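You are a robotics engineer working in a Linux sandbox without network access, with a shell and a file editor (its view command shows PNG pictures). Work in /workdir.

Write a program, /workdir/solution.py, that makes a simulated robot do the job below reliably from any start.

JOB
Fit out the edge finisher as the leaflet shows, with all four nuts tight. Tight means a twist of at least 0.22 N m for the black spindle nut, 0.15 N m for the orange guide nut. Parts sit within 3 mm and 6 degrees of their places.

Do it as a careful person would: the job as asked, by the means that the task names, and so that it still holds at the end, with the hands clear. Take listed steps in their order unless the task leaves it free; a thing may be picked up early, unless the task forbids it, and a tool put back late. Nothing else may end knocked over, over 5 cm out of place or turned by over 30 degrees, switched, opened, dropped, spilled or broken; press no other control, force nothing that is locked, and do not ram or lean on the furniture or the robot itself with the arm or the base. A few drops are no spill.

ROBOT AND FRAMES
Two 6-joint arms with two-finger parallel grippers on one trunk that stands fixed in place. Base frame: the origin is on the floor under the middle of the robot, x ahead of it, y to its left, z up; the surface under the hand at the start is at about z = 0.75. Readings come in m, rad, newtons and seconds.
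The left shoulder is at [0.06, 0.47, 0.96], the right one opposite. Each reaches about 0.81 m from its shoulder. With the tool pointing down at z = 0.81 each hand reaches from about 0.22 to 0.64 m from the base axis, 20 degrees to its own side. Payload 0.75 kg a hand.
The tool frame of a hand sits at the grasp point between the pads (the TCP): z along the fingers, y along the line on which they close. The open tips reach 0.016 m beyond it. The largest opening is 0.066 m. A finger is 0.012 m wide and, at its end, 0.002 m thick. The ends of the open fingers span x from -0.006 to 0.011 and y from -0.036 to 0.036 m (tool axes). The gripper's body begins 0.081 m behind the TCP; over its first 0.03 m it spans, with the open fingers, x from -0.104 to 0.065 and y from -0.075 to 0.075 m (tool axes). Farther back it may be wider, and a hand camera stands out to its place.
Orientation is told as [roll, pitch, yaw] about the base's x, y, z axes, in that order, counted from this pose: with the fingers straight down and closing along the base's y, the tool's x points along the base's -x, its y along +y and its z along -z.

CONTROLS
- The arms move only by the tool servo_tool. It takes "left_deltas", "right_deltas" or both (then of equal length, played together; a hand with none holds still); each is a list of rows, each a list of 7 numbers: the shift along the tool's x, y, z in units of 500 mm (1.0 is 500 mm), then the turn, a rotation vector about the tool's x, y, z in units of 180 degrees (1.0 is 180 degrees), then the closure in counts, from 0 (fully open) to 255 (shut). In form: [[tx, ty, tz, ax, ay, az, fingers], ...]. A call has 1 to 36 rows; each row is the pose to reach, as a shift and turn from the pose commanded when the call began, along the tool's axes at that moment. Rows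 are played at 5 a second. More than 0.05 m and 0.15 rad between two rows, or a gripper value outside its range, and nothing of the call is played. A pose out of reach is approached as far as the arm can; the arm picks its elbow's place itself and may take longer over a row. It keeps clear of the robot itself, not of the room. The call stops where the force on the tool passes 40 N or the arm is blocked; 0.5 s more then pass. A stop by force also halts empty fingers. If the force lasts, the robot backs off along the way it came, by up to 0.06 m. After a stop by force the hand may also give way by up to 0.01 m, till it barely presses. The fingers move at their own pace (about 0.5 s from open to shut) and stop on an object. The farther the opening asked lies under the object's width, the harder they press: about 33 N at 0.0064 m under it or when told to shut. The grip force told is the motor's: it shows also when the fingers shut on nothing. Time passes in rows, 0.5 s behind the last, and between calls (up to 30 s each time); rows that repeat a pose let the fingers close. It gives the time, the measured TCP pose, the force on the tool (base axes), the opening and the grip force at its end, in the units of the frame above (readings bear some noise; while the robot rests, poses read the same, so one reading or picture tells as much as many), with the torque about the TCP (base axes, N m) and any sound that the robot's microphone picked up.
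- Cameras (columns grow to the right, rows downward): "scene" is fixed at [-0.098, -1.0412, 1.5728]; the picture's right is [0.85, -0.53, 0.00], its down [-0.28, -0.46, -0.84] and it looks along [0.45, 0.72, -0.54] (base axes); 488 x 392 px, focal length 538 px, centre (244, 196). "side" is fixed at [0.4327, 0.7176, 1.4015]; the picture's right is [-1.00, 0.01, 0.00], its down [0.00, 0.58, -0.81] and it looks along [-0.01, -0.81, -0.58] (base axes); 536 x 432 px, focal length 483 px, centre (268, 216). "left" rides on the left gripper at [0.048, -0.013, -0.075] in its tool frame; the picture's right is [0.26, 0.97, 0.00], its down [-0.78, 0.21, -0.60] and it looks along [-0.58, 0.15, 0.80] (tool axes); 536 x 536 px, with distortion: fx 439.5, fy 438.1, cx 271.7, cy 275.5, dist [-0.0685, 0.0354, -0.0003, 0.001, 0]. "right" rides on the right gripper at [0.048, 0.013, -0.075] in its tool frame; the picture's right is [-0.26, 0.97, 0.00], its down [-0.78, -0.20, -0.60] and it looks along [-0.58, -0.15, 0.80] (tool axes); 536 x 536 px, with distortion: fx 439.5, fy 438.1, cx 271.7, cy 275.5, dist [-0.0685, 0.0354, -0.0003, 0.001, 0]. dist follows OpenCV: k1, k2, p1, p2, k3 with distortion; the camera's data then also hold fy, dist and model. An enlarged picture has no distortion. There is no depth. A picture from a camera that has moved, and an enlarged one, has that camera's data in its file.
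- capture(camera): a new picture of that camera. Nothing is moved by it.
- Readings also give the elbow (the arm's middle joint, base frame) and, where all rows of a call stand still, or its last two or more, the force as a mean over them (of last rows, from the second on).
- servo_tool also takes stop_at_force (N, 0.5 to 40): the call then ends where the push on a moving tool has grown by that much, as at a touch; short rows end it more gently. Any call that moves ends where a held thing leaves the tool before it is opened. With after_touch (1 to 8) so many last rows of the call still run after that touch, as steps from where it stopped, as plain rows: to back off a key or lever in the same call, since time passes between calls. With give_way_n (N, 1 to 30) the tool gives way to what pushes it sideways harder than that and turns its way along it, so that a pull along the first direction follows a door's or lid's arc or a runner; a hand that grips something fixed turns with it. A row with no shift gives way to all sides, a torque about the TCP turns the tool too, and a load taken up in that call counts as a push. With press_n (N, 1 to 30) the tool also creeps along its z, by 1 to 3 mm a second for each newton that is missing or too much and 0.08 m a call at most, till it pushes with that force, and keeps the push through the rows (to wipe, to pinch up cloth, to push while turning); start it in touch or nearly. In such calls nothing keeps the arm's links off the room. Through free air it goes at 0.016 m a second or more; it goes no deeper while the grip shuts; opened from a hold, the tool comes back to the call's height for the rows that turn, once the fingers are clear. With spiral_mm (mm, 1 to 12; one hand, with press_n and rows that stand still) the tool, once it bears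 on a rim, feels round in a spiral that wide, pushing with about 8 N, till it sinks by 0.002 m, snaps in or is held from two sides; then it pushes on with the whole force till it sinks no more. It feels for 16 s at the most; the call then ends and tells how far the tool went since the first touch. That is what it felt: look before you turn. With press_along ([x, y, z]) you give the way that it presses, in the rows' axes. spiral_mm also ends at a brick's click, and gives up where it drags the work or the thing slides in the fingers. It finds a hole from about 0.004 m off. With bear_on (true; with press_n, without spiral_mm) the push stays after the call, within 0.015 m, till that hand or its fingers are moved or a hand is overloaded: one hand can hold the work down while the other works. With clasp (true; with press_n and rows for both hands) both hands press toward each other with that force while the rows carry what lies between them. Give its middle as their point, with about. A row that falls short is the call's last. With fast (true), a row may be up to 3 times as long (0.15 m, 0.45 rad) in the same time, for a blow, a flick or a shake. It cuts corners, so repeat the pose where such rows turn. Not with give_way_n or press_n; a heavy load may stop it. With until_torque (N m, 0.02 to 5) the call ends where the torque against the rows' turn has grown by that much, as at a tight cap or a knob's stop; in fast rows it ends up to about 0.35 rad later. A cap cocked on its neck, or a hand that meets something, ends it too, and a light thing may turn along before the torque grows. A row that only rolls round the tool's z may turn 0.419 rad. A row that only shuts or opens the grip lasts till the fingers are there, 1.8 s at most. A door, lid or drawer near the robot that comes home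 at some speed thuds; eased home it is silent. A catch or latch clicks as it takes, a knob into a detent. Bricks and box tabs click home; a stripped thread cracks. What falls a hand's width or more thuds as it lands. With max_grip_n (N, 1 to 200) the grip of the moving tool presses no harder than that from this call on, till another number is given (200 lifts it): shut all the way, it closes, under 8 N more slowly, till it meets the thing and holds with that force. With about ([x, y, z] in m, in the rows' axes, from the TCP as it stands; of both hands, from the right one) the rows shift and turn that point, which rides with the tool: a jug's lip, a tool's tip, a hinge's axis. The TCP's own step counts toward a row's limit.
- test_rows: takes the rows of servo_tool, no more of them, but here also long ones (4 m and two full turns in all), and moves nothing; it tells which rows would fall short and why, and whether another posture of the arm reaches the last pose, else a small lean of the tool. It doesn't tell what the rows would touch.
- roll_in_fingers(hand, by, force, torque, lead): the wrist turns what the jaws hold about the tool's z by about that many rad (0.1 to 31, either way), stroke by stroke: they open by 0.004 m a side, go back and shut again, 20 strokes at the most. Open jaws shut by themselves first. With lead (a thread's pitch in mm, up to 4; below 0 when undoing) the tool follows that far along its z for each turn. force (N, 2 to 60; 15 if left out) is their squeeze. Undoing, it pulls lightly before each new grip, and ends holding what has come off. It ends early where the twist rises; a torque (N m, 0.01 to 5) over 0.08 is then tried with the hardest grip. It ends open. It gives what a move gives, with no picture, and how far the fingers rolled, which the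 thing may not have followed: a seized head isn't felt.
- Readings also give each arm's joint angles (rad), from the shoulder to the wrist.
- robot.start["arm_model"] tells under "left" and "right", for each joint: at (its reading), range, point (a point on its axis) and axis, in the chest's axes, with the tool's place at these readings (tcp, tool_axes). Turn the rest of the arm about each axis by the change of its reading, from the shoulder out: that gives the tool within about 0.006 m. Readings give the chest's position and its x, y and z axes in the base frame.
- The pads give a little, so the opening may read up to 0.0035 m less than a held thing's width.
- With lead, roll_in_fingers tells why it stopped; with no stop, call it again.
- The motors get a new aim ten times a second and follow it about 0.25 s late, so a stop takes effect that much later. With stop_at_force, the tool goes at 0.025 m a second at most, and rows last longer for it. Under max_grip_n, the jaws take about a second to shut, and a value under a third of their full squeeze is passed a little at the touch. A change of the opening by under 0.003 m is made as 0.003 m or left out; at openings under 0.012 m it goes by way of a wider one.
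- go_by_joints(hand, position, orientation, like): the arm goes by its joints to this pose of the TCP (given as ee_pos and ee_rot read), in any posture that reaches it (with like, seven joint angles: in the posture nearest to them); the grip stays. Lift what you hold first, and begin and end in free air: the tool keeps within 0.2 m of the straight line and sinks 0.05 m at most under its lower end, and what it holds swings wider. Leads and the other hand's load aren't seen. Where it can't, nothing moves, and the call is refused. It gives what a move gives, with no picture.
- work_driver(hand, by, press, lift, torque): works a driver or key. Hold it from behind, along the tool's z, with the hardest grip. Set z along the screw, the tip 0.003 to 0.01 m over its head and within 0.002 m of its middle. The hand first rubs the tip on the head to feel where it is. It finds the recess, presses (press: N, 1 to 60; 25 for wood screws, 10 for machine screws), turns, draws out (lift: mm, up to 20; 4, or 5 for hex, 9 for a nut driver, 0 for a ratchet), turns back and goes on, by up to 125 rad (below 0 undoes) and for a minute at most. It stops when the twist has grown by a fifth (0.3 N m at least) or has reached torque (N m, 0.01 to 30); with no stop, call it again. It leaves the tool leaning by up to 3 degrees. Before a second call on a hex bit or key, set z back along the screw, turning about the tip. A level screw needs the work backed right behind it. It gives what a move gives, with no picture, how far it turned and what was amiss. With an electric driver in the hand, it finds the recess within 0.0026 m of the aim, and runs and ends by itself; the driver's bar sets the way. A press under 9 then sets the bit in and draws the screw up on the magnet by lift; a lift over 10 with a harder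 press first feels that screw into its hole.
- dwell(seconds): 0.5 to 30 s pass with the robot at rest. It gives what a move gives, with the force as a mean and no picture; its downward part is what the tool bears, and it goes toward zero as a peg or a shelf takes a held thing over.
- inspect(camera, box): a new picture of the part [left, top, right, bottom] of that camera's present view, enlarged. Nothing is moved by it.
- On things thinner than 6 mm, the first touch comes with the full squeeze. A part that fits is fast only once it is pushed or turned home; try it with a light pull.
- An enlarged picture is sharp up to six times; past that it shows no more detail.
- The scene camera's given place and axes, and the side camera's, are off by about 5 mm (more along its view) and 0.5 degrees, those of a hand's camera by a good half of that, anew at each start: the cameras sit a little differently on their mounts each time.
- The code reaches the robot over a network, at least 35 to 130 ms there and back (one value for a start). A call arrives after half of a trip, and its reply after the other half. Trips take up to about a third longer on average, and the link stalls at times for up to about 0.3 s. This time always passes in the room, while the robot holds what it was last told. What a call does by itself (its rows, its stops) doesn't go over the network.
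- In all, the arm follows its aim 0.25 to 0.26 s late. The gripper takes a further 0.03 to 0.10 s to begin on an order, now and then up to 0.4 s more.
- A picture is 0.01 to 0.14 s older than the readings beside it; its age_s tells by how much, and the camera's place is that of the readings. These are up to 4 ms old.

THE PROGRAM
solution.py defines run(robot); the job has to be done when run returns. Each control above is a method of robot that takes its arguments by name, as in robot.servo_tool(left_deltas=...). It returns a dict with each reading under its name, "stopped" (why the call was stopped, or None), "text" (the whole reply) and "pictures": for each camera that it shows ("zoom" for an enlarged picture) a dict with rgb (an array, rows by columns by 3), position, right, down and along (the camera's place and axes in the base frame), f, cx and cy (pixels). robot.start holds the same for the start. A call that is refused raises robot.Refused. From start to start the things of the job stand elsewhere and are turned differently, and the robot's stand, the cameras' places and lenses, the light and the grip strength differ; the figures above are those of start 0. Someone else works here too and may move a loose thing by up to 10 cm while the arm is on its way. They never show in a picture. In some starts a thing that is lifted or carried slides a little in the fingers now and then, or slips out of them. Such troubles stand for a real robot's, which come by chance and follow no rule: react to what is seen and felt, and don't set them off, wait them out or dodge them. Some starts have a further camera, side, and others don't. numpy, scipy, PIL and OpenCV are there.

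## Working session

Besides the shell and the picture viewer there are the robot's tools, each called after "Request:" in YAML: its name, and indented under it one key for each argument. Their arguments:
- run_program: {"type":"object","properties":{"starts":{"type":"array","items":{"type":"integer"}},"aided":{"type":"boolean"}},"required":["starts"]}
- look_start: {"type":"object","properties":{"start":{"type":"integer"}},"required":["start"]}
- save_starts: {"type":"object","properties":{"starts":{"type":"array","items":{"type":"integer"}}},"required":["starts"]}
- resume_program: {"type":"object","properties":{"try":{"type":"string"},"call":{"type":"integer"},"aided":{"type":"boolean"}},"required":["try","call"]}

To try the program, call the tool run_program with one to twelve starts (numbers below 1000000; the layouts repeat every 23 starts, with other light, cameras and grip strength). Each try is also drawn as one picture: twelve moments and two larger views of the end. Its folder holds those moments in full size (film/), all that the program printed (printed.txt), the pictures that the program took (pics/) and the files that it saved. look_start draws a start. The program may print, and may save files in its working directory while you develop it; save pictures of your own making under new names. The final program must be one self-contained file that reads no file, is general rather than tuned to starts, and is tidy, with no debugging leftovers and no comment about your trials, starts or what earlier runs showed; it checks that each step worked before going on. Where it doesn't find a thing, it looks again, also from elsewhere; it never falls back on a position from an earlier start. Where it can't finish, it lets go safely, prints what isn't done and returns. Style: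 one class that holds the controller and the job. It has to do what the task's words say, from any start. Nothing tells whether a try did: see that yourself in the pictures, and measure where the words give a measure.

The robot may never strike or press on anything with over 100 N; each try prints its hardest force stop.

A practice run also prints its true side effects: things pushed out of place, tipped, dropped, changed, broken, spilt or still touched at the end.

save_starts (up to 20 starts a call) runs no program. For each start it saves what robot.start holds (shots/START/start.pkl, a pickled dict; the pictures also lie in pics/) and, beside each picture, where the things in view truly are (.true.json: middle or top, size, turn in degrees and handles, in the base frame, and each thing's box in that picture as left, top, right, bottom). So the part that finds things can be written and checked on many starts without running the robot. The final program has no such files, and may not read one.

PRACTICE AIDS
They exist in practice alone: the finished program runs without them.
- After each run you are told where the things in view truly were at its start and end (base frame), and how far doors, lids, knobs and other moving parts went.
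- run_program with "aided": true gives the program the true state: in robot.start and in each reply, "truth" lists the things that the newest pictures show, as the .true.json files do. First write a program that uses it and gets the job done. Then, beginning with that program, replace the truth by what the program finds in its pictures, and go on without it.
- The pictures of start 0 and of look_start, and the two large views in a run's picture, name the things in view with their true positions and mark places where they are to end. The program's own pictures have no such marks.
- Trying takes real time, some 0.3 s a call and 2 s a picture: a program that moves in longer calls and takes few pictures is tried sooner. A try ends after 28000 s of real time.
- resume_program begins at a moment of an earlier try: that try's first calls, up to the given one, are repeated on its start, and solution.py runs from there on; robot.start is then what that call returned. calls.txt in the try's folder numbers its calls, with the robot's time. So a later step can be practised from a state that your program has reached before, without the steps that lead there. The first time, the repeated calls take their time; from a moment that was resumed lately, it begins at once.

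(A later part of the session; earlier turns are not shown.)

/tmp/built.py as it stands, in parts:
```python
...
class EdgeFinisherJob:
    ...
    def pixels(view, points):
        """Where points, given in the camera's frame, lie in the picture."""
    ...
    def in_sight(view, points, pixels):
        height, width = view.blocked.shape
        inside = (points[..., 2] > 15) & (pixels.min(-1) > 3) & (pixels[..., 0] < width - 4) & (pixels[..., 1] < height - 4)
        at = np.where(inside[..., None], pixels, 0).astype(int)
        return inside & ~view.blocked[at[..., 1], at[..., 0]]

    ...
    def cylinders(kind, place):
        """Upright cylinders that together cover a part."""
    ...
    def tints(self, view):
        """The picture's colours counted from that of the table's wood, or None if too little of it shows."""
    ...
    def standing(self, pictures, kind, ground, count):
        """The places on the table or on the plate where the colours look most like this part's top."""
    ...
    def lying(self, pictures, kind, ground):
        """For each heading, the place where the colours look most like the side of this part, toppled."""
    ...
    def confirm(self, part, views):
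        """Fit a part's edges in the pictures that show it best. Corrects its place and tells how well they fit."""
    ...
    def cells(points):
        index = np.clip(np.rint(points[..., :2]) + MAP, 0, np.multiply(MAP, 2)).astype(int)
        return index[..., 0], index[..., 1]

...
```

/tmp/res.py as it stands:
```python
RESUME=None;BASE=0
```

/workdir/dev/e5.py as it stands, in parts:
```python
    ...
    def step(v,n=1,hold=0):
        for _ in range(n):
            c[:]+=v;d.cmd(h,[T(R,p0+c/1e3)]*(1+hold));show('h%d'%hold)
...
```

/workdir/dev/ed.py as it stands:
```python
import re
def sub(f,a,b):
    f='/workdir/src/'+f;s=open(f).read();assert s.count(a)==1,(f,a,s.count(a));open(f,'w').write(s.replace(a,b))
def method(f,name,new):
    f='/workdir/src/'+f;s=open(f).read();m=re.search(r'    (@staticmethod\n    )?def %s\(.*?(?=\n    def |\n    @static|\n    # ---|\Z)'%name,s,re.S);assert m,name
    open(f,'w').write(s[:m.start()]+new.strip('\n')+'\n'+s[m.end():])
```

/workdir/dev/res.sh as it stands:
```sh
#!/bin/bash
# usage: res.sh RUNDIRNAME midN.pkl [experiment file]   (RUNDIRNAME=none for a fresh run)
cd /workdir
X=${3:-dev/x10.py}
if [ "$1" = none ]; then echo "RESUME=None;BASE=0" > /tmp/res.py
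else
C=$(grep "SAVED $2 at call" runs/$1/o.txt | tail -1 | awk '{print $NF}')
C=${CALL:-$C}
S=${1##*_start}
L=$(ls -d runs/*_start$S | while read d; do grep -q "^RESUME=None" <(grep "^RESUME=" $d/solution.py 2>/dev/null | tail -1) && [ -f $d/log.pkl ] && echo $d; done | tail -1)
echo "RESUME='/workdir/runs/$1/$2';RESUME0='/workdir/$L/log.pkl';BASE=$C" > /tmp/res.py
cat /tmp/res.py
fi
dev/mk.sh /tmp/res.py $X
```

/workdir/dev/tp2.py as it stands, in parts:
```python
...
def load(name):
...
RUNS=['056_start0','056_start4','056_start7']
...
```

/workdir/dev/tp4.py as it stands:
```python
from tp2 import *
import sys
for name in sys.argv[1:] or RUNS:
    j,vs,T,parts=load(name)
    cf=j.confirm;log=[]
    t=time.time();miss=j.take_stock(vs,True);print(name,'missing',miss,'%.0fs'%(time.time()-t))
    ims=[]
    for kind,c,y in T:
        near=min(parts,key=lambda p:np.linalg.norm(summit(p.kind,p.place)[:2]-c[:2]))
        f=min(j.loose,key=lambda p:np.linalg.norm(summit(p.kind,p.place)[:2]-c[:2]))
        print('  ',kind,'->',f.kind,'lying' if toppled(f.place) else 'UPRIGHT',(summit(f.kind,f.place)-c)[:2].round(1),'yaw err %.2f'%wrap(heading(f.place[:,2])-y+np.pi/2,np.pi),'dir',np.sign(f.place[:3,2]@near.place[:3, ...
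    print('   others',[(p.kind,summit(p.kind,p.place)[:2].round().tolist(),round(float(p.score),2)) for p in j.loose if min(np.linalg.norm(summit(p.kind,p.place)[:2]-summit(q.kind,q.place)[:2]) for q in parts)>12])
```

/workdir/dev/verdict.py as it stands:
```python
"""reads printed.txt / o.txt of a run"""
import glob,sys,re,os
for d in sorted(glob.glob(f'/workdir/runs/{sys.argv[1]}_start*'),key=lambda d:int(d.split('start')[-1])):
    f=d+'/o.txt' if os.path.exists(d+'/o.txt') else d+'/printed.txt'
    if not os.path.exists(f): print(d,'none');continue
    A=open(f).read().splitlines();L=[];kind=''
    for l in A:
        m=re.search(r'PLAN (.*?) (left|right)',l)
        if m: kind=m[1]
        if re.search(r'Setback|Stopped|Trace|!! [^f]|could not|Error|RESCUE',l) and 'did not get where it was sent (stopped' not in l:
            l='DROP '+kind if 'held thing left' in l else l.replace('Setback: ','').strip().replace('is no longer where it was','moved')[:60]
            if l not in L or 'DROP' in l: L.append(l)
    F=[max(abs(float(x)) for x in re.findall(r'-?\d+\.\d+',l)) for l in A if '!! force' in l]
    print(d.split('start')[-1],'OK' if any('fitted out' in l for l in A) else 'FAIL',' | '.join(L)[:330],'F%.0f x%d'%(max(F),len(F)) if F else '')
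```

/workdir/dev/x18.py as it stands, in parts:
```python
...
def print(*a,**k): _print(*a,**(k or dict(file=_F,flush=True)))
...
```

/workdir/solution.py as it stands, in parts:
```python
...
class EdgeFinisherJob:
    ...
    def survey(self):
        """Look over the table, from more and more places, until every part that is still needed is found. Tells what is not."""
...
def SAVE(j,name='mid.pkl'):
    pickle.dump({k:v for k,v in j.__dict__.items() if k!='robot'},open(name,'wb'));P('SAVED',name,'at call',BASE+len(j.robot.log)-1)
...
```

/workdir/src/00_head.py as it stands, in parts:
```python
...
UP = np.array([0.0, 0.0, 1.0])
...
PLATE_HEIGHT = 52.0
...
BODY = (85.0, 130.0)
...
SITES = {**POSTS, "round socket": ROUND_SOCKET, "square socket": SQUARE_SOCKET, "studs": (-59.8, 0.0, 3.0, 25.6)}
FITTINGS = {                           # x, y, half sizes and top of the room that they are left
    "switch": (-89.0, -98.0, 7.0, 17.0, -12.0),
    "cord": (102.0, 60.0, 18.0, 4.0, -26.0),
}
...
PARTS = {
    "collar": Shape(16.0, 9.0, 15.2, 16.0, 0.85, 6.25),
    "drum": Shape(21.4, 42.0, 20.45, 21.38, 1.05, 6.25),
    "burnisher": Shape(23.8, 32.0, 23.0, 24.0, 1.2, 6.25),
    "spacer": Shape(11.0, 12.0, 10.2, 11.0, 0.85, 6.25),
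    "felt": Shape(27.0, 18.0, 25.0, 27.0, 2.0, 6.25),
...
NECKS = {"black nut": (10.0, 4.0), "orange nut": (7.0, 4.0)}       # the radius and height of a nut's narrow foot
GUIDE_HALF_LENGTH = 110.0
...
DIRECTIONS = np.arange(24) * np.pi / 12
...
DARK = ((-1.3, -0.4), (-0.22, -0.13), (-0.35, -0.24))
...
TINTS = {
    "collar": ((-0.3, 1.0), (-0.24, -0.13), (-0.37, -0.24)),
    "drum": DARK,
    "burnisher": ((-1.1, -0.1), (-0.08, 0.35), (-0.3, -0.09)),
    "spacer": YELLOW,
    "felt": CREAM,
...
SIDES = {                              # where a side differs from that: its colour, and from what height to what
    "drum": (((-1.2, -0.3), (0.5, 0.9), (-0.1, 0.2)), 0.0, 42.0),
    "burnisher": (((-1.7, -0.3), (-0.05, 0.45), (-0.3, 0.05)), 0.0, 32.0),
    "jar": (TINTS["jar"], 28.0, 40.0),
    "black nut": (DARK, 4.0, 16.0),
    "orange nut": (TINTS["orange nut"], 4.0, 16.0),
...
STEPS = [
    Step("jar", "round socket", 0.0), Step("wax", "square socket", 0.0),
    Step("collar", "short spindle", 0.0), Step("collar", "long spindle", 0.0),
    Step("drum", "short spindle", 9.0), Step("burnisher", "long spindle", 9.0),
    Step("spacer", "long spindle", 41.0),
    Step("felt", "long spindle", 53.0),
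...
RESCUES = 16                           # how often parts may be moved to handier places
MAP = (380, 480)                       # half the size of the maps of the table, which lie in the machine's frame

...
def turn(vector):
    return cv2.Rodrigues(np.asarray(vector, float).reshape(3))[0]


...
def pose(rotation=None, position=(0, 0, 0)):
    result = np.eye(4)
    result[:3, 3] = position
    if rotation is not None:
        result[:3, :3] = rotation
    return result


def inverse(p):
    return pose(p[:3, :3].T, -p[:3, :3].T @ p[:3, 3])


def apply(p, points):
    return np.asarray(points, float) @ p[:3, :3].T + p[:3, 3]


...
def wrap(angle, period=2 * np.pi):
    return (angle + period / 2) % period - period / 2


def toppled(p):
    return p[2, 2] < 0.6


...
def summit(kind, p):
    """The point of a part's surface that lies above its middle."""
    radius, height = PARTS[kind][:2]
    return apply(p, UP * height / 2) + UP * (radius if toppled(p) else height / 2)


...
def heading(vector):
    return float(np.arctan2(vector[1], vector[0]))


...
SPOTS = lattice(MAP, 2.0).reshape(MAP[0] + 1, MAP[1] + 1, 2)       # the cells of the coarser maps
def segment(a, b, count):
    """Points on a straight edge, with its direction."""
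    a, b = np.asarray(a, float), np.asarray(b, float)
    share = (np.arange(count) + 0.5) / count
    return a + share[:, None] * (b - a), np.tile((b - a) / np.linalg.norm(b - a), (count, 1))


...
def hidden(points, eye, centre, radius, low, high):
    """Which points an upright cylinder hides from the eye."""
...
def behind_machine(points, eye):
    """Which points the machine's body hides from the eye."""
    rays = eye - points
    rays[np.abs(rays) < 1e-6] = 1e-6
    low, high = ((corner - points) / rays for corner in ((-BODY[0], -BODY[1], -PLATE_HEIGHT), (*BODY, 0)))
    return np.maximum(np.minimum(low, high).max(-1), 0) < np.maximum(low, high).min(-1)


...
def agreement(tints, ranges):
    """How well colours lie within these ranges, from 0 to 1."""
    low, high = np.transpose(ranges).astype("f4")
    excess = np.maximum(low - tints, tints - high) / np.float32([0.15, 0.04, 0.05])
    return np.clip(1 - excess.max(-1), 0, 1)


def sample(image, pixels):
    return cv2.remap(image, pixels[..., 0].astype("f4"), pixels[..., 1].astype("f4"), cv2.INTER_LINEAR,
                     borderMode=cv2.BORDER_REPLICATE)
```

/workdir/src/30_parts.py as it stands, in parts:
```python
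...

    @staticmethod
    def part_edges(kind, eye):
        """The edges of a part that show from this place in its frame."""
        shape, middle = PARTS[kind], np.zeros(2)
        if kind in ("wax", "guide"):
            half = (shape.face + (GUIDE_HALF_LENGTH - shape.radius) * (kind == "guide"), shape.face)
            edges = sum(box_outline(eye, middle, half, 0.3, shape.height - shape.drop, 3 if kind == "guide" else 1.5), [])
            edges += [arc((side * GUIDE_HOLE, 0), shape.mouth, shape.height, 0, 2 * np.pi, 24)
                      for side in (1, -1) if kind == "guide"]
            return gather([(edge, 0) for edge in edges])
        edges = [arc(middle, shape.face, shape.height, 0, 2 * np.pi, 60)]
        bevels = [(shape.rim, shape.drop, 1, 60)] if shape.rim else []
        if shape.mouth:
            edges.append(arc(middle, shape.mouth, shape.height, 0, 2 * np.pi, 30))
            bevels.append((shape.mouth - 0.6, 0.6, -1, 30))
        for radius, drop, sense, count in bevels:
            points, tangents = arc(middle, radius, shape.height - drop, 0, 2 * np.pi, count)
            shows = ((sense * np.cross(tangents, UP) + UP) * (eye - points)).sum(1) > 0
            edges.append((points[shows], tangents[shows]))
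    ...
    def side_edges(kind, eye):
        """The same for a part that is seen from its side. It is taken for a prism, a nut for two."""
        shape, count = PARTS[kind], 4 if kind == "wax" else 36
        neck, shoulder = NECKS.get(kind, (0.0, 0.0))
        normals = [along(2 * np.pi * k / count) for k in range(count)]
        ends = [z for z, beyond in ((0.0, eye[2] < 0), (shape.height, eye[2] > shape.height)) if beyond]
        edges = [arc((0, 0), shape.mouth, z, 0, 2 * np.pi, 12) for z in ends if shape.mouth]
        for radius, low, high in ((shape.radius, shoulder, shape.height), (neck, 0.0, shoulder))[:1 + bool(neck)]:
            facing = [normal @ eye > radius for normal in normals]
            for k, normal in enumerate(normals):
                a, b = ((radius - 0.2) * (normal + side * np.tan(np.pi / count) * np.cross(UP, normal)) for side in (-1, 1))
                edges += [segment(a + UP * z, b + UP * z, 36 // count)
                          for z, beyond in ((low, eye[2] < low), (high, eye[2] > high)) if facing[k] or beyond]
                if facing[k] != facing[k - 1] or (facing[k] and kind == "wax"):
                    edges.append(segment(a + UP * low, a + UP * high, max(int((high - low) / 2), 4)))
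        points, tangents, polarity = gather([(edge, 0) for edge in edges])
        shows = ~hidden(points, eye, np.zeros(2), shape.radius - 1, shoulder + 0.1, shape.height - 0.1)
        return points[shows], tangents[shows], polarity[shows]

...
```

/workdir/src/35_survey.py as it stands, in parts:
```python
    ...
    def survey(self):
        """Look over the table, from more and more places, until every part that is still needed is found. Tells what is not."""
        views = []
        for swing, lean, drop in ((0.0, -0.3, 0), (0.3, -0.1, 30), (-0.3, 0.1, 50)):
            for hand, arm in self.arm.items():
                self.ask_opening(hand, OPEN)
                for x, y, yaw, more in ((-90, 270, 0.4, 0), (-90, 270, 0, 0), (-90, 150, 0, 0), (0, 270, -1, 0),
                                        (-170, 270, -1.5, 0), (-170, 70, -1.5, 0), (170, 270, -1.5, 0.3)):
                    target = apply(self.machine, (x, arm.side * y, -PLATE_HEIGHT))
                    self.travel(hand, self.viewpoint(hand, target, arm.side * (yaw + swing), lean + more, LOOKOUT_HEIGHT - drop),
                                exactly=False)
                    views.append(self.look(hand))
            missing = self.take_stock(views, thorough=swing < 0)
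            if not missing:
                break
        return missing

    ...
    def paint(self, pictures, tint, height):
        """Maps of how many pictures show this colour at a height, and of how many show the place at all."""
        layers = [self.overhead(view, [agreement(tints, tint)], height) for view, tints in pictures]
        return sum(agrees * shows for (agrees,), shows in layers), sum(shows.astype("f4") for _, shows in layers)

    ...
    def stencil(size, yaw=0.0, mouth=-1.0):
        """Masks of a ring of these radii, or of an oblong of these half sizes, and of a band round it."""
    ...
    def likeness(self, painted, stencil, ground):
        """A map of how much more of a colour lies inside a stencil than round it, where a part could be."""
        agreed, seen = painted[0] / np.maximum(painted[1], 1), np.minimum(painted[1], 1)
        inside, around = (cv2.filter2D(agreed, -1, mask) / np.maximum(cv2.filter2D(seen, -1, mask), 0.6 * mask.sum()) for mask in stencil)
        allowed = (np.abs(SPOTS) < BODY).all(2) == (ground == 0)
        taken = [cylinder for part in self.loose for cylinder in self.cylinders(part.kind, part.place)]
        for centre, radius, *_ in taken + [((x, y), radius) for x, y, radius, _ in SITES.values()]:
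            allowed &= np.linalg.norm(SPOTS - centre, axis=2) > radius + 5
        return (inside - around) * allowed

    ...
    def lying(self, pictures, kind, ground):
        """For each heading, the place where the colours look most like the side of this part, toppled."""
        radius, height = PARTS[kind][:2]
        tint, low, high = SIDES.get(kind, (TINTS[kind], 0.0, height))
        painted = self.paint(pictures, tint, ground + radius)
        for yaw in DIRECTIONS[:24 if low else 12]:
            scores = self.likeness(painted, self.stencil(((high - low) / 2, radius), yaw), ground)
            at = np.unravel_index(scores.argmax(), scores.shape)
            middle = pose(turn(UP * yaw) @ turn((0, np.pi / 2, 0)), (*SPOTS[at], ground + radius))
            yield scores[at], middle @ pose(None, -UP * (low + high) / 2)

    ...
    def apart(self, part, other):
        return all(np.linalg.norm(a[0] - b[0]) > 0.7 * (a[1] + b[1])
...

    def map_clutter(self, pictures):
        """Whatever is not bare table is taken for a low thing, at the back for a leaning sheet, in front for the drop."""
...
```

```bash
cd /workdir/dev; cat > tp5.py <<'EOF'
from tp2 import *
import sys
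for name in sys.argv[1:] or RUNS:
    j,vs,T,parts=load(name)
    pics=[(v,t) for v in vs if (t:=j.tints(v)) is not None]
    j.loose=[p for p in parts if not toppled(p.place) and min(np.linalg.norm(p.place[:2,3]-c[:2]) for _,c,_ in T)>20]
    for kind,c,y in T:
        out=[]
        for tag,cands in (('U',[*j.standing(pics,kind,-PLATE_HEIGHT,4)]),('L',[*j.lying(pics,kind,-PLATE_HEIGHT)])):
            good=[];bad=[]
            for lk,place in cands:
                if lk<.2: continue
                p=SimpleNamespace(kind=kind,place=place);sh=j.confirm(p,vs);d=np.linalg.norm(summit(kind,p.place)[:2]-c[:2])
                (good if d<12 else bad).append((round(float(lk+2*sh),2),round(float(lk),2),round(float(sh),2),round(wrap(heading(p.place[:,2])-y+np.pi/2,2*np.pi),1) if d<12 else summit(kind,p.place)[:2].round().tolist()))
            out.append((tag,sorted(good)[::-1][:2],'bad',sorted(bad)[::-1][:1]))
        print(name[-6:],kind,*out,flush=True)
EOF
(python3 tp5.py 056_start0 > /tmp/a.txt & python3 tp5.py 056_start4 056_start7 > /tmp/b.txt; wait); cat /tmp/a.txt /tmp/b.txt | tr -d "'"
```

```text
start0 drum (U, [], bad, [(1.04, 0.45, 0.29, [-79.0, -475.0])]) (L, [(2.44, 0.71, 0.86, np.float64(3.1)), (2.44, 0.71, 0.86, np.float64(3.1))], bad, [(1.52, 0.64, 0.44, [154.0, -145.0])])
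start0 burnisher (U, [(1.5, 0.33, 0.58, np.float64(1.7))], bad, [(0.97, 0.34, 0.31, [31.0, 407.0])]) (L, [], bad, [(1.6, 0.42, 0.59, [345.0, -315.0])])
start0 spacer (U, [(1.55, 0.41, 0.57, np.float64(-1.3))], bad, [(1.29, 0.62, 0.34, [-72.0, 297.0])]) (L, [], bad, [(1.79, 0.65, 0.57, [-73.0, 299.0])])
start0 felt (U, [], bad, [(1.47, 0.5, 0.49, [382.0, -243.0])]) (L, [], bad, [(1.6, 0.62, 0.49, [375.0, -245.0])])
start0 wax (U, [(1.02, 0.34, 0.34, np.float64(-1.3))], bad, [(1.39, 0.23, 0.58, [237.0, -160.0])]) (L, [(2.55, 0.87, 0.84, np.float64(0.0)), (2.41, 0.72, 0.84, np.float64(0.0))], bad, [(0.93, 0.28, 0.33, [-57.0, 291.0])])
start0 jar (U, [], bad, [(1.42, 0.36, 0.53, [39.0, 192.0])]) (L, [(2.16, 0.54, 0.81, np.float64(0.0)), (2.15, 0.54, 0.81, np.float64(0.0))], bad, [(1.44, 0.54, 0.45, [55.0, 193.0])])
start0 orange nut (U, [(1.95, 0.73, 0.61, np.float64(1.9))], bad, []) (L, [(2.31, 0.76, 0.78, np.float64(0.0)), (2.31, 0.71, 0.8, np.float64(0.0))], bad, [])
start4 drum (U, [], bad, [(0.72, 0.34, 0.19, [-77.0, -469.0])]) (L, [(2.52, 0.77, 0.87, np.float64(-0.0)), (2.47, 0.73, 0.87, np.float64(-0.0))], bad, [])
start4 spacer (U, [(1.59, 0.49, 0.55, np.float64(1.6))], bad, [(1.26, 0.31, 0.48, [380.0, 31.0])]) (L, [(2.23, 0.61, 0.81, np.float64(-3.1)), (2.21, 0.61, 0.8, np.float64(-3.1))], bad, [])
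start4 felt (U, [], bad, [(1.2, 0.41, 0.39, [385.0, 220.0])]) (L, [(1.8, 0.51, 0.65, np.float64(0.1))], bad, [(1.43, 0.57, 0.43, [209.0, -128.0])])
start4 black nut (U, [], bad, [(0.95, 0.31, 0.32, [373.0, -429.0])]) (L, [], bad, [(1.62, 0.64, 0.49, [-166.0, -425.0])])
start7 drum (U, [], bad, [(1.3, 0.35, 0.48, [382.0, -160.0])]) (L, [(2.47, 0.77, 0.85, np.float64(-0.0)), (2.45, 0.76, 0.84, np.float64(-0.0))], bad, [])
start7 burnisher (U, [], bad, [(0.87, 0.33, 0.27, [33.0, 406.0])]) (L, [], bad, [(1.45, 0.65, 0.4, [-86.0, -106.0])])
start7 spacer (U, [(1.44, 0.37, 0.53, np.float64(-0.8))], bad, [(1.07, 0.34, 0.36, [309.0, -479.0])]) (L, [(1.96, 0.39, 0.78, np.float64(0.0)), (1.96, 0.39, 0.78, np.float64(0.0))], bad, [(1.41, 0.39, 0.51, [313.0, -472.0])])
start7 orange nut (U, [(1.85, 0.69, 0.58, np.float64(0.6))], bad, []) (L, [(2.24, 0.65, 0.79, np.float64(3.1)), (2.23, 0.65, 0.79, np.float64(3.1))], bad, [])
```

```bash
cd /workdir/dev; cat > e_tmp.py <<'EOF'
from ed import *
sub('30_parts.py','''                edges += [segment(a + UP * z, b + UP * z, 36 // count)
''','''                edges += [segment(a * narrower + UP * z, b * narrower + UP * z, 36 // count)
''')
sub('30_parts.py','''        neck, shoulder = NECKS.get(kind, (0.0, 0.0))
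''','''        (neck, shoulder), narrower = NECKS.get(kind, (0.0, 0.0)), shape.face / shape.radius
''')
sub('30_parts.py','''        shows = ~hidden(points, eye, np.zeros(2), shape.radius - 1, shoulder + 0.1, shape.height - 0.1)
''','''        shows = ~hidden(points, eye, np.zeros(2), shape.face - 0.5, shoulder + 0.1, shape.height - 0.1)
''')
sub('35_survey.py','''        allowed = (np.abs(SPOTS) < BODY).all(2) == (ground == 0)
        taken = [cylinder for part in self.loose for cylinder in self.cylinders(part.kind, part.place)]
        for centre, radius, *_ in taken + [((x, y), radius) for x, y, radius, _ in SITES.values()]:
''','''        allowed = ((np.abs(SPOTS) < BODY).all(2) == (ground == 0)) & (SPOTS[..., 0] < FARTHEST)
        taken = [cylinder for part in self.loose for cylinder in self.cylinders(part.kind, part.place)]
        taken += [((x, y), max(sizes)) for x, y, *sizes, _ in (*SITES.values(), *FITTINGS.values())]
        for centre, radius, *_ in taken:
''')
sub('00_head.py','''MAP = (380, 480) ''','''FARTHEST = 290.0                       # how far behind the machine's middle parts are looked for
MAP = (380, 480) ''')
method('35_survey.py','standing','''    @staticmethod
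    def peaks(scores, count, apart):
        for _ in range(count):
            at = np.unravel_index(scores.argmax(), scores.shape)
            yield scores[at], at
            scores = scores * (np.linalg.norm(SPOTS - SPOTS[at], axis=2) > apart)

    def standing(self, pictures, kind, ground, count):
        """The places on the table or on the plate where the colours look most like this part's top."""
        shape = PARTS[kind]
        painted = self.paint(pictures, TINTS[kind], ground + shape.height)
        yaws = np.radians({"guide": np.arange(0, 180, 4), "wax": np.arange(0, 90, 15)}.get(kind, [0]))
        size = {"guide": (GUIDE_HALF_LENGTH, shape.face), "wax": (shape.face, shape.face)}.get(kind, shape.face)
        mouth = shape.mouth if shape.mouth and kind != "guide" else -1
        scores = np.array([self.likeness(painted, self.stencil(size, yaw, mouth), ground) for yaw in yaws])
        for likeness, at in self.peaks(scores.max(0), count, 1.5 * shape.radius):
            yield likeness, pose(turn(UP * yaws[scores[:, at[0], at[1]].argmax()]), (*SPOTS[at], ground))
''')
method('35_survey.py','lying','''    def lying(self, pictures, kind, ground, count):
        """For each heading, the places where the colours look most like the side of this part, toppled."""
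        radius, height = PARTS[kind][:2]
        tint, low, high = SIDES.get(kind, (TINTS[kind], 0.0, height))
        painted = self.paint(pictures, tint, ground + radius)
        for yaw in DIRECTIONS[:24 if low else 12:2]:
            scores = self.likeness(painted, self.stencil(((high - low) / 2, radius), yaw), ground)
            for likeness, at in self.peaks(scores, count, 1.5 * radius):
                middle = pose(turn(UP * yaw) @ turn((0, np.pi / 2, 0)), (*SPOTS[at], ground + radius))
                yield likeness, middle @ pose(None, -UP * (low + high) / 2)
''')
method('35_survey.py','take_stock','''    def judge(self, kind, candidates, views, least):
        """The parts whose edges show at least this well at these places, with a score for colour and edges together."""
        for likeness, place in candidates:
            part = SimpleNamespace(kind=kind, place=place)
            if likeness > 0.2 and (share := self.confirm(part, views)) > least:
                part.score = likeness + 2 * share
                yield part

    def take_stock(self, views, thorough):
        """Find the parts that are not yet fitted and map all else that stands about. Tells what is missing.

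        What does not clearly stand upright may be toppled. A thorough search goes on to what shows less clearly.
        """
        pictures = [(view, tints) for view in views if (tints := self.tints(view)) is not None]
        missing = [step.kind for step in STEPS[len(self.fitted):]]
        self.loose = []
        for ground, least in ((-PLATE_HEIGHT, 1.85), (0.0, 1.85), (-PLATE_HEIGHT, 1.45), (0.0, 1.45))[:2 + 2 * thorough]:
            found = []
            for kind in sorted(set(missing)):
                count = missing.count(kind)
                parts = list(self.judge(kind, self.standing(pictures, kind, ground, count + 3), views, 0.4))
                if kind != "guide" and sum(part.score > 2.1 for part in parts) < count:
                    parts += self.judge(kind, self.lying(pictures, kind, ground, count + 2), views, 0.62)
                found += parts
            for part in sorted(found, key=lambda part: -part.score):
                if part.score > least and part.kind in missing and all(self.apart(part, other) for other in self.loose):
                    self.loose.append(part)
                    missing.remove(part.kind)
        self.map_clutter(pictures)
        return missing
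''')
EOF
python3 e_tmp.py; sed -i 's/j.lying(pics,kind,-PLATE_HEIGHT)/j.lying(pics,kind,-PLATE_HEIGHT,3)/; s/round(wrap(heading(p.place\[:,2\])-y+np.pi\/2,2\*np.pi),1)/round(float(wrap(heading(p.place[:,2])-y+np.pi\/2,2*np.pi)),1)/' tp5.py
(python3 tp5.py 056_start0 > /tmp/a.txt & python3 tp5.py 056_start4 056_start7 > /tmp/b.txt; wait); cat /tmp/a.txt /tmp/b.txt | tr -d "'" | sed 's/(U.*(L/(L/'
```

```text
start0 drum (L, [(2.43, 0.71, 0.86, -3.1), (2.37, 0.66, 0.86, -3.1)], bad, [(1.53, 0.64, 0.44, [160.0, -141.0])])
start0 burnisher (L, [(1.97, 0.34, 0.81, 3.1), (1.3, 0.35, 0.48, -2.5)], bad, [(1.43, 0.38, 0.53, [53.0, 405.0])])
start0 spacer (L, [(1.99, 0.46, 0.76, 0.1), (1.91, 0.5, 0.71, -0.2)], bad, [(1.77, 0.64, 0.56, [-83.0, 258.0])])
start0 felt (L, [(2.11, 0.47, 0.82, 3.1), (2.03, 0.41, 0.81, 3.1)], bad, [(1.6, 0.52, 0.54, [216.0, -277.0])])
start0 wax (L, [(2.42, 0.72, 0.85, 0.0), (2.39, 0.7, 0.85, 0.0)], bad, [(0.91, 0.27, 0.32, [-57.0, 290.0])])
start0 jar (L, [(2.19, 0.54, 0.82, 0.0), (2.18, 0.54, 0.82, 0.0)], bad, [(1.42, 0.53, 0.45, [54.0, 193.0])])
start0 orange nut (L, [(2.34, 0.76, 0.79, 0.0), (2.27, 0.71, 0.78, 0.0)], bad, [])
start4 drum (L, [(2.49, 0.73, 0.88, -0.0), (2.48, 0.72, 0.88, -0.0)], bad, [])
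start4 spacer (L, [(2.27, 0.61, 0.83, 3.1), (2.23, 0.57, 0.83, -3.1)], bad, [])
start4 felt (L, [(2.11, 0.51, 0.8, 0.0)], bad, [(1.42, 0.5, 0.46, [197.0, 170.0])])
start4 black nut (L, [], bad, [(1.63, 0.64, 0.5, [-169.0, -424.0])])
start7 drum (L, [(2.49, 0.76, 0.86, -0.0), (2.42, 0.7, 0.86, -0.0)], bad, [(1.0, 0.23, 0.38, [-101.0, -490.0])])
start7 burnisher (L, [], bad, [(1.42, 0.53, 0.44, [85.0, -51.0])])
start7 spacer (L, [(2.02, 0.39, 0.82, -0.0), (2.02, 0.39, 0.82, -0.0)], bad, [(1.45, 0.21, 0.62, [102.0, -229.0])])
start7 orange nut (L, [(2.26, 0.64, 0.81, 3.1), (2.21, 0.61, 0.8, 3.1)], bad, [])
```

```bash
cd /workdir/dev; cat > tp6.py <<'EOF'
from tp2 import *
ims=[]
for name,kind in (('056_start0','burnisher'),('056_start7','burnisher'),('056_start4','black nut')):
    j,vs,T,parts=load(name)
    pics=[(v,t) for v in vs if (t:=j.tints(v)) is not None]
    c,y=[(c,y) for k,c,y in T if k==kind][0];r,H=PARTS[kind][:2]
    best=[]
    for s in (1,-1):
        p=SimpleNamespace(kind=kind,place=pose(turn(UP*(y+s*np.pi/2))@turn((0,np.pi/2,0)),c)@pose(None,-UP*H/2));j.loose=[];best.append((j.confirm(p,vs),s,p))
    print(kind,[round(b[0],2) for b in best]);p=max(best,key=lambda b:b[0])[2]
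    c=apply(p.place,UP*H/2);ax=p.place[:3,2];side=np.cross(UP,ax)
    pts=np.array([c+ax*a+side*b*r+UP*r*np.sqrt(1-b*b) for a in np.linspace(-H/2+3+3*('nut' in kind),H/2-3,12) for b in np.linspace(-.4,.4,6)])
    cs=[]
    for v,t in pics:
        s=apply(inverse(v.camera)@j.machine,pts);px=j.pixels(v,s)
        if j.in_sight(v,s,px).all() and not behind_machine(pts.copy(),(inverse(j.machine)@v.camera)[:3,3]).any():
            cs.append(sample(t.astype('f4'),px[None])[0]);print('  ',np.percentile(cs[-1],[20,50,80],axis=0).T.round(2).tolist(),'%.2f'%agreement(cs[-1],SIDES[kind][0]).mean()) if len(cs)%3==0 else 0
    a,n=j.paint(pics,SIDES[kind][0],-PLATE_HEIGHT+r);m=a/np.maximum(n,1);i=j.cells(c);i=(i[0]//2,i[1]//2)
    ims.append(cv2.resize((m*255).astype('u1'),None,fx=1.3,fy=1.3));cv2.circle(ims[-1],(int(i[1]*1.3),int(i[0]*1.3)),28,255)
cv2.imwrite('/workdir/v/a.png',np.hstack(ims))
EOF
python3 tp6.py
```

```text
burnisher [np.float64(0.82), np.float64(0.82)]
   [[-1.18, -0.83, -0.48], [0.01, 0.12, 0.25], [-0.25, -0.1, -0.02]] 0.82
   [[-1.74, -1.26, -0.78], [0.07, 0.21, 0.4], [-0.21, -0.12, 0.01]] 0.74
   [[-1.13, -0.82, -0.4], [0.02, 0.12, 0.18], [-0.25, -0.08, -0.0]] 0.88
   [[-1.74, -1.35, -0.88], [0.13, 0.24, 0.43], [-0.19, -0.1, 0.01]] 0.75
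   [[-0.96, -0.63, -0.48], [-0.03, 0.03, 0.14], [-0.18, -0.13, -0.09]] 0.92
   [[-1.55, -1.19, -0.76], [0.08, 0.18, 0.34], [-0.2, -0.1, -0.02]] 0.89
burnisher [np.float64(0.81), np.float64(0.8)]
   [[-1.44, -1.15, -0.86], [0.28, 0.35, 0.47], [-0.04, 0.04, 0.19]] 0.60
   [[-1.31, -0.77, -0.51], [0.02, 0.16, 0.28], [-0.23, -0.16, -0.11]] 0.75
   [[-1.47, -1.13, -0.93], [0.26, 0.34, 0.46], [-0.03, 0.06, 0.19]] 0.57
   [[-1.33, -0.78, -0.47], [0.04, 0.14, 0.28], [-0.23, -0.15, -0.03]] 0.77
   [[-1.3, -0.99, -0.81], [0.19, 0.28, 0.42], [-0.06, -0.03, 0.09]] 0.78
   [[-1.78, -1.28, -0.76], [0.15, 0.3, 0.48], [-0.16, -0.1, -0.01]] 0.76
black nut [np.float64(0.79), np.float64(0.67)]
   [[-0.75, -0.67, -0.5], [-0.14, -0.13, -0.08], [-0.3, -0.28, -0.13]] 0.60
   [[-0.43, -0.11, -0.0], [-0.02, -0.02, -0.01], [-0.08, -0.04, -0.02]] 0.00
   [[-0.8, -0.73, -0.59], [-0.16, -0.12, -0.06], [-0.28, -0.25, -0.14]] 0.56
   [[-0.79, -0.7, -0.42], [-0.11, -0.07, -0.04], [-0.22, -0.15, -0.08]] 0.21
   [[-0.79, -0.75, -0.67], [-0.16, -0.14, -0.08], [-0.28, -0.26, -0.17]] 0.62
   [[0.0, 0.1, 0.13], [-0.04, -0.03, -0.03], [-0.07, -0.06, -0.06]] 0.00
```

View /workdir/v/a.png

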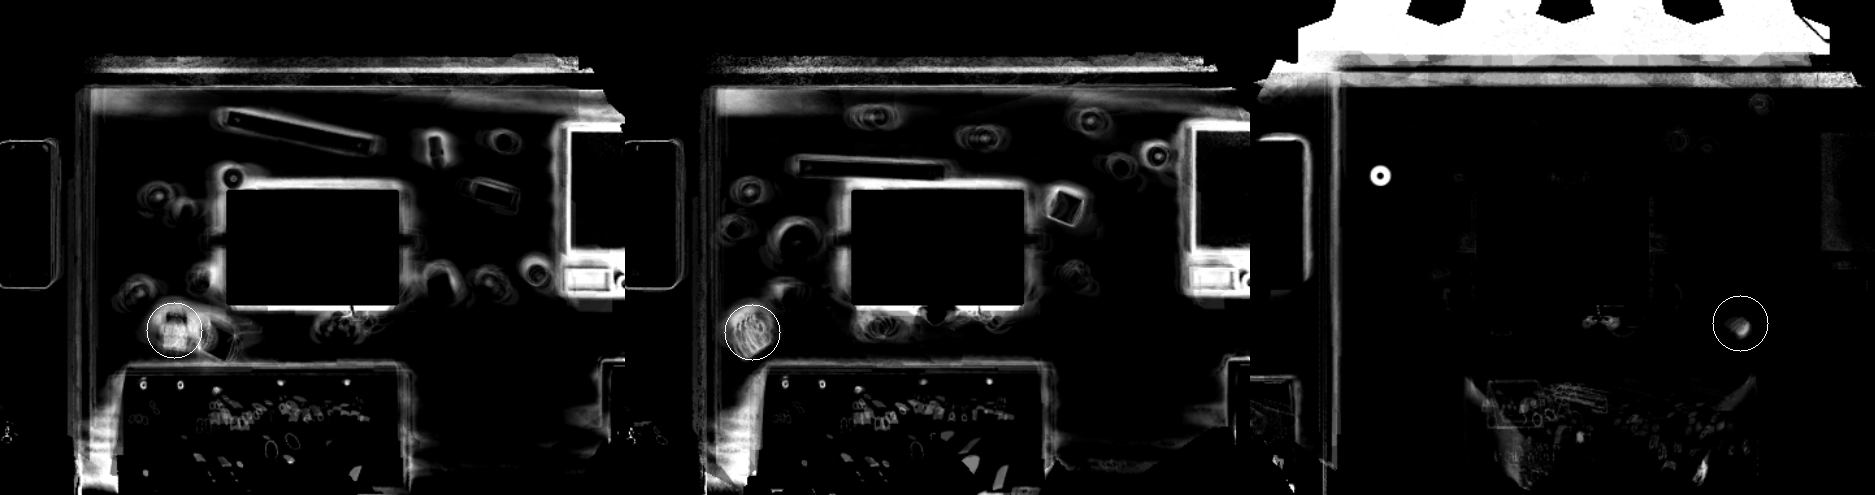

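```bash
cd /workdir/dev; cat > e_tmp.py <<'EOF'
from ed import *
sub('00_head.py','(((-1.7, -0.3), (-0.05, 0.45), (-0.3, 0.05)), 0.0, 32.0)','(((-1.9, -0.6), (0.1, 0.5), (-0.25, 0.15)), 0.0, 32.0)')
sub('00_head.py','"black nut": (DARK, 4.0, 16.0)','"black nut": (((-1.3, -0.45), (-0.2, -0.06), (-0.33, -0.12)), 4.0, 16.0)')
sub('35_survey.py','DIRECTIONS[:24 if low else 12:2]','DIRECTIONS[:24 if low else 12]')
EOF
python3 e_tmp.py; (python3 tp4.py 056_start0 > /tmp/a.txt & python3 tp4.py 056_start4 056_start7 > /tmp/b.txt; wait); cat /tmp/a.txt /tmp/b.txt | tr -d "'"
```

```text
056_start0 missing [] 230s
   drum -> drum lying [1.  3.4] yaw err 0.00 dir -1.0 score 2.43
   burnisher -> burnisher lying [1.7 2.3] yaw err -0.01 dir -1.0 score 2.09
   spacer -> spacer lying [1.2 2.4] yaw err -0.01 dir -1.0 score 2.15
   felt -> felt lying [-2.3 -0.6] yaw err -0.01 dir -1.0 score 2.12
   wax -> wax lying [-1.8  0.9] yaw err 0.00 dir -1.0 score 2.57
   jar -> jar lying [-1.7  1.1] yaw err 0.00 dir 1.0 score 2.19
   orange nut -> orange nut lying [1.2 0.9] yaw err 0.01 dir 1.0 score 2.34
   others []
056_start4 missing [] 180s
   drum -> drum lying [-2.9  1.9] yaw err -0.00 dir 1.0 score 2.53
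   spacer -> spacer lying [1.9 2.8] yaw err 0.00 dir -1.0 score 2.28
   felt -> felt lying [0.6 0.8] yaw err 0.00 dir -1.0 score 2.11
   black nut -> black nut lying [-1.9  3.5] yaw err 0.00 dir 1.0 score 2.02
   others [(jar, [-164.0, 177.0], 2.53)]
056_start7 missing [] 173s
   drum -> drum lying [1.  0.3] yaw err -0.01 dir 1.0 score 2.49
   burnisher -> burnisher lying [-0.3  0.7] yaw err -0.02 dir 1.0 score 2.12
   spacer -> spacer lying [1.  0.1] yaw err 0.01 dir 1.0 score 2.03
   orange nut -> orange nut lying [-1.   1.2] yaw err -0.01 dir 1.0 score 2.26
   others []
```

```bash
cd /workdir; cat dev/x10.py; tail -22 dev/hook.py
```

```text
_print=print
def print(*a,**k): _print(*a,**(k or dict(file=_F,flush=True)))
def experiment(j,rec):
    trace(j)
    C=EdgeFinisherJob;ds=C.do_step;gr=C.get_ready;n0=len(j.fitted)
    def do_step(s,i):
        if i<n0: return
        ds(s,i);SAVE(s,'mid%d.pkl'%len(s.fitted))
    def get_ready(s):
        if not RESUME: gr(s);SAVE(s)
    C.do_step=do_step;C.get_ready=get_ready
    j.run()
    C.call=call
    fo=C.follow
    def follow(s,h,*a,**k):
        import sys
        who=sys._getframe(1).f_code.co_name;r=fo(s,h,*a,**k)
        e=(s.tip_pose(h)-s.within_reach(s.arm[h],a[0][-1]))[:3,3];ERR.append((*e,s.read_angles(h)[2],k.get('free',True)))
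        if np.abs(e).max()>6 and not r: P(N(s),'   follow off',who,e.round(1),'q2 %.2f'%s.read_angles(h)[2])
        if who in('stroke','start_thread'): P(N(s),'     ',who,'Tz %.2f'%TZ(s,h),'T',s.reading[h+'_torque'],'F',F(s,h),'yaw %.2f'%heading(-s.tip_pose(h)[:,0]),'w %.1f'%s.opening(h))
        return r
    C.follow=follow
    wrapm('take_stock',lambda s,r,n,v,**k:P(N(s),'STOCK missing',r,[(p.kind,summit(p.kind,p.place)[:2].round(),round(heading(p.place[:,2]),2)) for p in s.loose if toppled(p.place)],'weakest',[(p.kind,round(float(p.score),2)) for p in sorted(s.loose,key=lambda p:p.score)[:3]]))
    def wrapr(name):
        rs=getattr(C,name)
        def rescue(s,p,ways):
            w=min(ways,key=lambda w:w.cost) if name=='rake' else ways
            tip=s.machine@(w.place@w.grasp if name=='pinch' else w.tip)
            P(N(s),'RESCUE',name,p.kind,w.hand,'at',p.place[:2,3].round(),'cost %.1f lean %.2f head %.2f cant %.2f'%(w.cost,np.arccos(-tip[2,2]),heading(tip[:,2]),tip[2,1]),w.grasp[:3,3].round(1) if name=='pinch' else w.shift.round())
            rs(s,p,ways)
            P(N(s),'  now',[q.place[:2,3].round() for q in s.loose if q.kind==p.kind])
        setattr(C,name,rescue)
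    for name in ('pinch','drag','rake'): wrapr(name)
PICS=True;VERB=False;ERR=[];OVT=[]
```

```bash
cd /workdir; cat dev/mk.sh; cat > dev/x19.py <<'EOF'
exec(open('/workdir/dev/x10.py').read())
_run=run;_exp=experiment
def run(robot):
    global RESUME,RESUME0,BASE
    c=[(f'/workdir/runs/{n}/mid.pkl',f'/workdir/runs/{n}/log.pkl',b) for n,b in (('056_start0',332),('056_start4',233),('056_start7',227))]
    RESUME,RESUME0,BASE=min(c,key=lambda c:abs(pickle.load(open(c[0],'rb'))['reading']['time_s']-robot.start['time_s']))
    _run(robot)
def experiment(j,rec):
    C=EdgeFinisherJob;pr=C.prepare;first=[1]
    def prepare(s):
        if first and first.pop(): s.survey();pr(s);SAVE(s,'mid0.pkl')
        else: pr(s)
    C.prepare=prepare
    _exp(j,rec)
EOF
dev/res.sh none x dev/x19.py; python3 -c "import ast;ast.parse(open('solution.py').read())"
```

```text
#!/bin/bash
cd /workdir; cat src/[0-8]*.py dev/hook.py "$@" > solution.py; python3 -m py_compile solution.py; date
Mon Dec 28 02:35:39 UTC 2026
```

Request:
resume_program:
  try: "056_start7"
  call: 227
  aided: true

```text
start 7: the program ran to its end; ended at 3531 s after 1800 calls; force stops 0; side effects: none; picture: runs/057_start7/film.png
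truly, at the start (base frame, m): steel collar middle [0.279, 0.129, 0.754], turned -57.0 degrees; sanding drum middle [0.433, 0.325, 0.771], turned 91.0 degrees; steel collar middle [0.251, 0.297, 0.754], turned -71.0 degrees; steel collar middle [0.245, -0.04, 0.754], turned 104.0 degrees; grooved burnisher middle [0.581, -0.095, 0.766], turned -16.0 degrees; brass spacer middle [0.248, -0.133, 0.756], turned -9.0 degrees; felt buff middle [0.441, -0.155, 0.759], turned -147.0 degrees; steel collar middle [0.363, -0.231, 0.754], turned -84.0 degrees; strap guide middle [0.329, -0.044, 0.756], turned -93.0 degrees; beeswax stick middle [0.53, -0.167, 0.777], turned 6.0 degrees; little gum jar middle [0.548, 0.057, 0.77], turned 164.0 degrees; black spindle nut middle [0.307, 0.401, 0.758], turned -28.0 degrees; orange guide nut middle [0.324, 0.342, 0.758], turned -139.0 degrees; black spindle nut middle [0.575, -0.027, 0.758], turned -86.0 degrees; orange guide nut middle [0.507, -0.233, 0.758], turned -148.0 degrees; care tray middle [0.396, 0.55, 0.764], turned -90.0 degrees
truly, at the end (base frame, m): steel collar middle [0.456, 0.11, 0.806], turned -37.0 degrees; sanding drum middle [0.457, 0.11, 0.832], turned 19.0 degrees; steel collar middle [0.457, 0.11, 0.857], turned -112.0 degrees; steel collar middle [0.457, 0.01, 0.806], turned 144.0 degrees; grooved burnisher middle [0.457, 0.01, 0.827], turned 71.0 degrees; brass spacer middle [0.457, 0.01, 0.849], turned 2.0 degrees; felt buff middle [0.457, 0.01, 0.864], turned -158.0 degrees; steel collar middle [0.456, 0.01, 0.877], turned -123.0 degrees; strap guide middle [0.385, 0.059, 0.808], turned -90.0 degrees; beeswax stick middle [0.505, -0.045, 0.829], turned 90.0 degrees; little gum jar middle [0.503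, 0.163, 0.822], turned 143.0 degrees; black spindle nut middle [0.457, 0.11, 0.87], turned -148.0 degrees; orange guide nut middle [0.385, 0.155, 0.822], turned 164.0 degrees; black spindle nut middle [0.457, 0.01, 0.89], turned 180.0 degrees; orange guide nut middle [0.385, -0.035, 0.822], turned -72.0 degrees; green casket middle [0.428, -0.57, 0.792], turned -90.0 degrees
```

```bash
cd /workdir; awk '/SAVED mid0/{exit} {print}' runs/057_start7/o.txt | cut -c1-230; python3 dev/verdict.py 057
```

```text
#270 STOCK missing [] [('drum', array([-61., 197.]), 1.18), ('burnisher', array([ 133., -285.]), 2.18), ('orange nut', array([ -23., -315.]), 2.47), ('spacer', array([ 53., 208.]), 0.8)] weakest [('spacer', 1.96), ('orange nut', 2
#270 RESCUE drag guide left at [-116. -104.] cost 0.7 lean 0.50 head -1.43 cant 0.00 [-35. -20.   0.]
#275    locate d [2.4 0.8 0.1] [ 0.  -0.2 -0.1] share 0.79 at [-115.7 -106.2  -51.9] tilt [-0.   0.2] w 0.0 ([0.329, -0.044, 0.756], -93.0, 0)
#288    sink left 4.9 in 8 F [-5.0, 9.0, 9.0] 
#334 STOCK missing [] [('drum', array([-61., 197.]), 1.18), ('orange nut', array([ -23., -315.]), 2.49), ('burnisher', array([ 133., -285.]), 2.18), ('spacer', array([ 53., 208.]), 0.8)] weakest [('spacer', 1.93), ('orange nut', 2
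#334   now [array([-135., -129.])]
#334 RESCUE drag black nut right at [129. -87.] cost 4.0 lean 0.60 head 1.19 cant 0.27 [ -0. -80.   0.]
#338    locate d [ 0.3 -0.3 -0. ] [-0.  0.  0.] share 0.87 at [129.6 -87.4 -52. ] tilt [0. 0.] w 0.0 ([0.575, -0.027, 0.758], -86.0, 0)
#348    sink left 2.5 in 7 F [-1.0, -1.0, 8.0] 
#395 STOCK missing [] [('drum', array([-61., 197.]), 1.18), ('orange nut', array([ -23., -315.]), 2.53), ('burnisher', array([ 132., -285.]), 2.18), ('spacer', array([ 53., 208.]), 0.81)] weakest [('spacer', 1.94), ('burnisher', 2
#395   now [array([ 130., -165.]), array([-140.,  342.])]
#395 RESCUE pinch jar left at [102.  -4.] cost 7.3 lean 0.29 head -0.53 cant -0.10 [ 9.9  0.  33.3]
#400    locate d [-0.2  1.2 -0.1] [0.  0.1 0. ] share 0.69 at [102.2  -2.6 -52.1] tilt [ 0.1 -0. ] w 46.6 ([0.548, 0.057, 0.77], 164.0, 0)
#403    follow off move [-2.   2.3 -6.2] q2 0.68
#416    see_hold d [0.1 0.1 0.2] [-0.4  0.7  0. ] share 0.70 at [102.7  -2.5 -26.9] tilt [0.7 0.3] w 32.4 ([0.548, 0.057, 0.796], 164.0, 0)
#421    see_hold d [ 0.6  0.2 -0.8] [ 0.2 -0.8  0. ] share 0.68 at [-135.9   19.1  -33. ] tilt [-0.4  0.4] w 32.4 ([0.309, 0.081, 0.789], 114.0, 0)
#430    sink left 1.4 in 8 F [-3.0, 6.0, 8.0] [-133.6   12.9  -51.8]
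#430    let go at [-133.6   12.9  -51.8] tilt [-0.7  1.4] F [-3.0, 6.0, 8.0]
#433   now [array([-134.,   14.])]
#433 RESCUE pinch drum left at [-69. 178.] cost 3.9 lean 0.77 head -1.97 cant -0.00 [ 3.   0.  19.4]
#438    locate d [ 0.3 -0.6  0. ] [ 0.1  0.  -0. ] share 0.76 at [-68.4 177.5 -30.9] tilt [21.8 53. ] w 61.3 ([0.386, 0.257, 0.771], 158.0, 90)
#446    see_hold d [0.7 1.6 0.1] [-0.1  0.3  0. ] share 0.60 at [-70.6 179.3  -8.1] tilt [21.5 53.1] w 39.7 ([0.384, 0.258, 0.794], 158.0, 90)
#452    see_hold d [-0.   0.1 -0.4] [ 0.3 -0.1  0. ] share 0.57 at [ -85.6 -218.6  -35.9] tilt [ 0.  -0.5] w 39.7 ([0.358, -0.158, 0.786], -69.0, 1)
#460    sink left 2.4 in 7 F [-3.0, 6.0, 8.0] [ -84.4 -225.9  -50.5]
#460    let go at [ -84.4 -225.9  -50.5] tilt [-0.2  1. ] F [-3.0, 6.0, 8.0]
#463   now [array([ -84., -226.])]
#463 RESCUE pinch orange nut right at [ -17. -320.] cost 8.0 lean 0.67 head -0.61 cant -0.00 [ 3.   0.  11.7]
#469    locate d [ 0. -0.  0.] [0. 0. 0.] share 0.00 at [ -16.9 -319.8  -39.5] tilt [-47.   32.7] w 42.8 ([0.506, -0.241, 0.763], -174.0, 90)
Setback: the orange nut is no longer where it was.
#514 STOCK missing [] [('burnisher', array([ 132., -284.]), 2.2), ('spacer', array([ 53., 208.]), 0.79)] weakest [('spacer', 1.96), ('orange nut', 2.1), ('orange nut', 2.18)]
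#514 RESCUE pinch burnisher right at [ 141. -297.] cost 5.1 lean 0.77 head -0.95 cant -0.00 [-3.   0.  26.4]
#518    locate d [ 1.  -0.5  0.3] [-0.4  0.  -0. ] share 0.73 at [ 140.8 -297.3  -27.2] tilt [-33.2  46.7] w 62.8 ([0.577, -0.225, 0.774], 35.0, 90)
#529    see_hold d [-0.2 -0.1  0.8] [ 0.4 -0.4  0. ] share 0.81 at [ 137.2 -296.5   -5.7] tilt [-33.6  46.4] w 46.2 ([0.573, -0.224, 0.796], 36.0, 90)
#534    see_hold d [-0.2 -0.2 -1. ] [-0.   0.3 -0. ] share 0.84 at [-153.8 -352.9  -33.3] tilt [0.  0.4] w 46.2 ([0.292, -0.293, 0.784], 132.0, 1)
#542    sink left 1.6 in 7 F [1.0, -0.0, 19.0] [-151.4 -350.8  -51.3]
#542    let go at [-151.4 -350.8  -51.3] tilt [-0.6 -0.6] F [1.0, -0.0, 19.0]
#545   now [array([-152., -351.])]
#545 RESCUE pinch spacer left at [ 49. 204.] cost 3.4 lean 0.87 head -2.36 cant -0.00 [-3.   0.   5.7]
#551    locate d [-0.2 -0.4  1.3] [ 0.8  0.  -0. ] share 0.56 at [ 49.7 204.8 -41.2] tilt [39.8 41.2] w 39.7 ([0.499, 0.268, 0.761], 136.0, 90)
#562    see_hold d [-1.5  0.5 -0.4] [-0.2  3.9 -0. ] share 0.70 at [ 49.6 204.1 -16.8] tilt [39.9 40.9] w 20.4 ([0.499, 0.267, 0.787], 136.0, 90)
#568    see_hold d [ 0.9 -0.  -0.9] [ 0.5 -3.8 -0. ] share 0.86 at [-148.2  188.4  -33. ] tilt [-3.3 -0.5] w 20.4 ([0.298, 0.249, 0.775], -46.0, 4)
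#578    sink left 0.8 in 9 F [4.0, 1.0, 17.0] [-146.1  187.8  -52.1]
#578    let go at [-146.1  187.8  -52.1] tilt [-0.4  1. ] F [4.0, 1.0, 17.0]
#581   now [array([-146.,  188.])]
7 OK #270 RESCUE drag guide left at [-116. -104.] cost 0.7 lean 0 | #334 RESCUE drag black nut right at [129. -87.] cost 4.0 lea | #395 RESCUE pinch jar left at [102.  -4.] cost 7.3 lean 0.29 | #433 RESCUE pinch drum left at [-69. 178.] cost 3.9 lean 0.7 | #463 RESCUE pinch orange nut right at [ -17. -320.] cost 8.0 | the orange nut  
```

Request:
resume_program:
  try: "056_start0"
  call: 332
  aided: true

```text
start 0: the program ran to its end; ended at 793 s after 147 calls; force stops 0; side effects: fin burnisher is still touched; picture: runs/058_start0/film.png
truly, at the start (base frame, m): steel collar middle [0.509, 0.185, 0.754], turned -93.0 degrees; sanding drum middle [0.276, 0.052, 0.771], turned 106.0 degrees; steel collar middle [0.579, -0.049, 0.756], turned 102.0 degrees; steel collar middle [0.371, -0.328, 0.754], turned -95.0 degrees; grooved burnisher middle [0.589, -0.168, 0.766], turned -120.0 degrees; brass spacer middle [0.285, -0.271, 0.756], turned 144.0 degrees; felt buff middle [0.444, -0.327, 0.759], turned -75.0 degrees; steel collar middle [0.526, -0.358, 0.754], turned -43.0 degrees; strap guide middle [0.269, -0.113, 0.756], turned -102.0 degrees; beeswax stick middle [0.569, -0.259, 0.777], turned -6.0 degrees; little gum jar middle [0.566, 0.211, 0.77], turned 136.0 degrees; black spindle nut middle [0.492, 0.259, 0.758], turned 11.0 degrees; orange guide nut middle [0.283, 0.206, 0.758], turned -2.0 degrees; black spindle nut middle [0.34, -0.211, 0.758], turned -92.0 degrees; orange guide nut middle [0.583, -0.39, 0.758], turned -62.0 degrees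; care tray middle [0.396, 0.4, 0.764], turned -90.0 degrees
truly, at the end (base frame, m):
```

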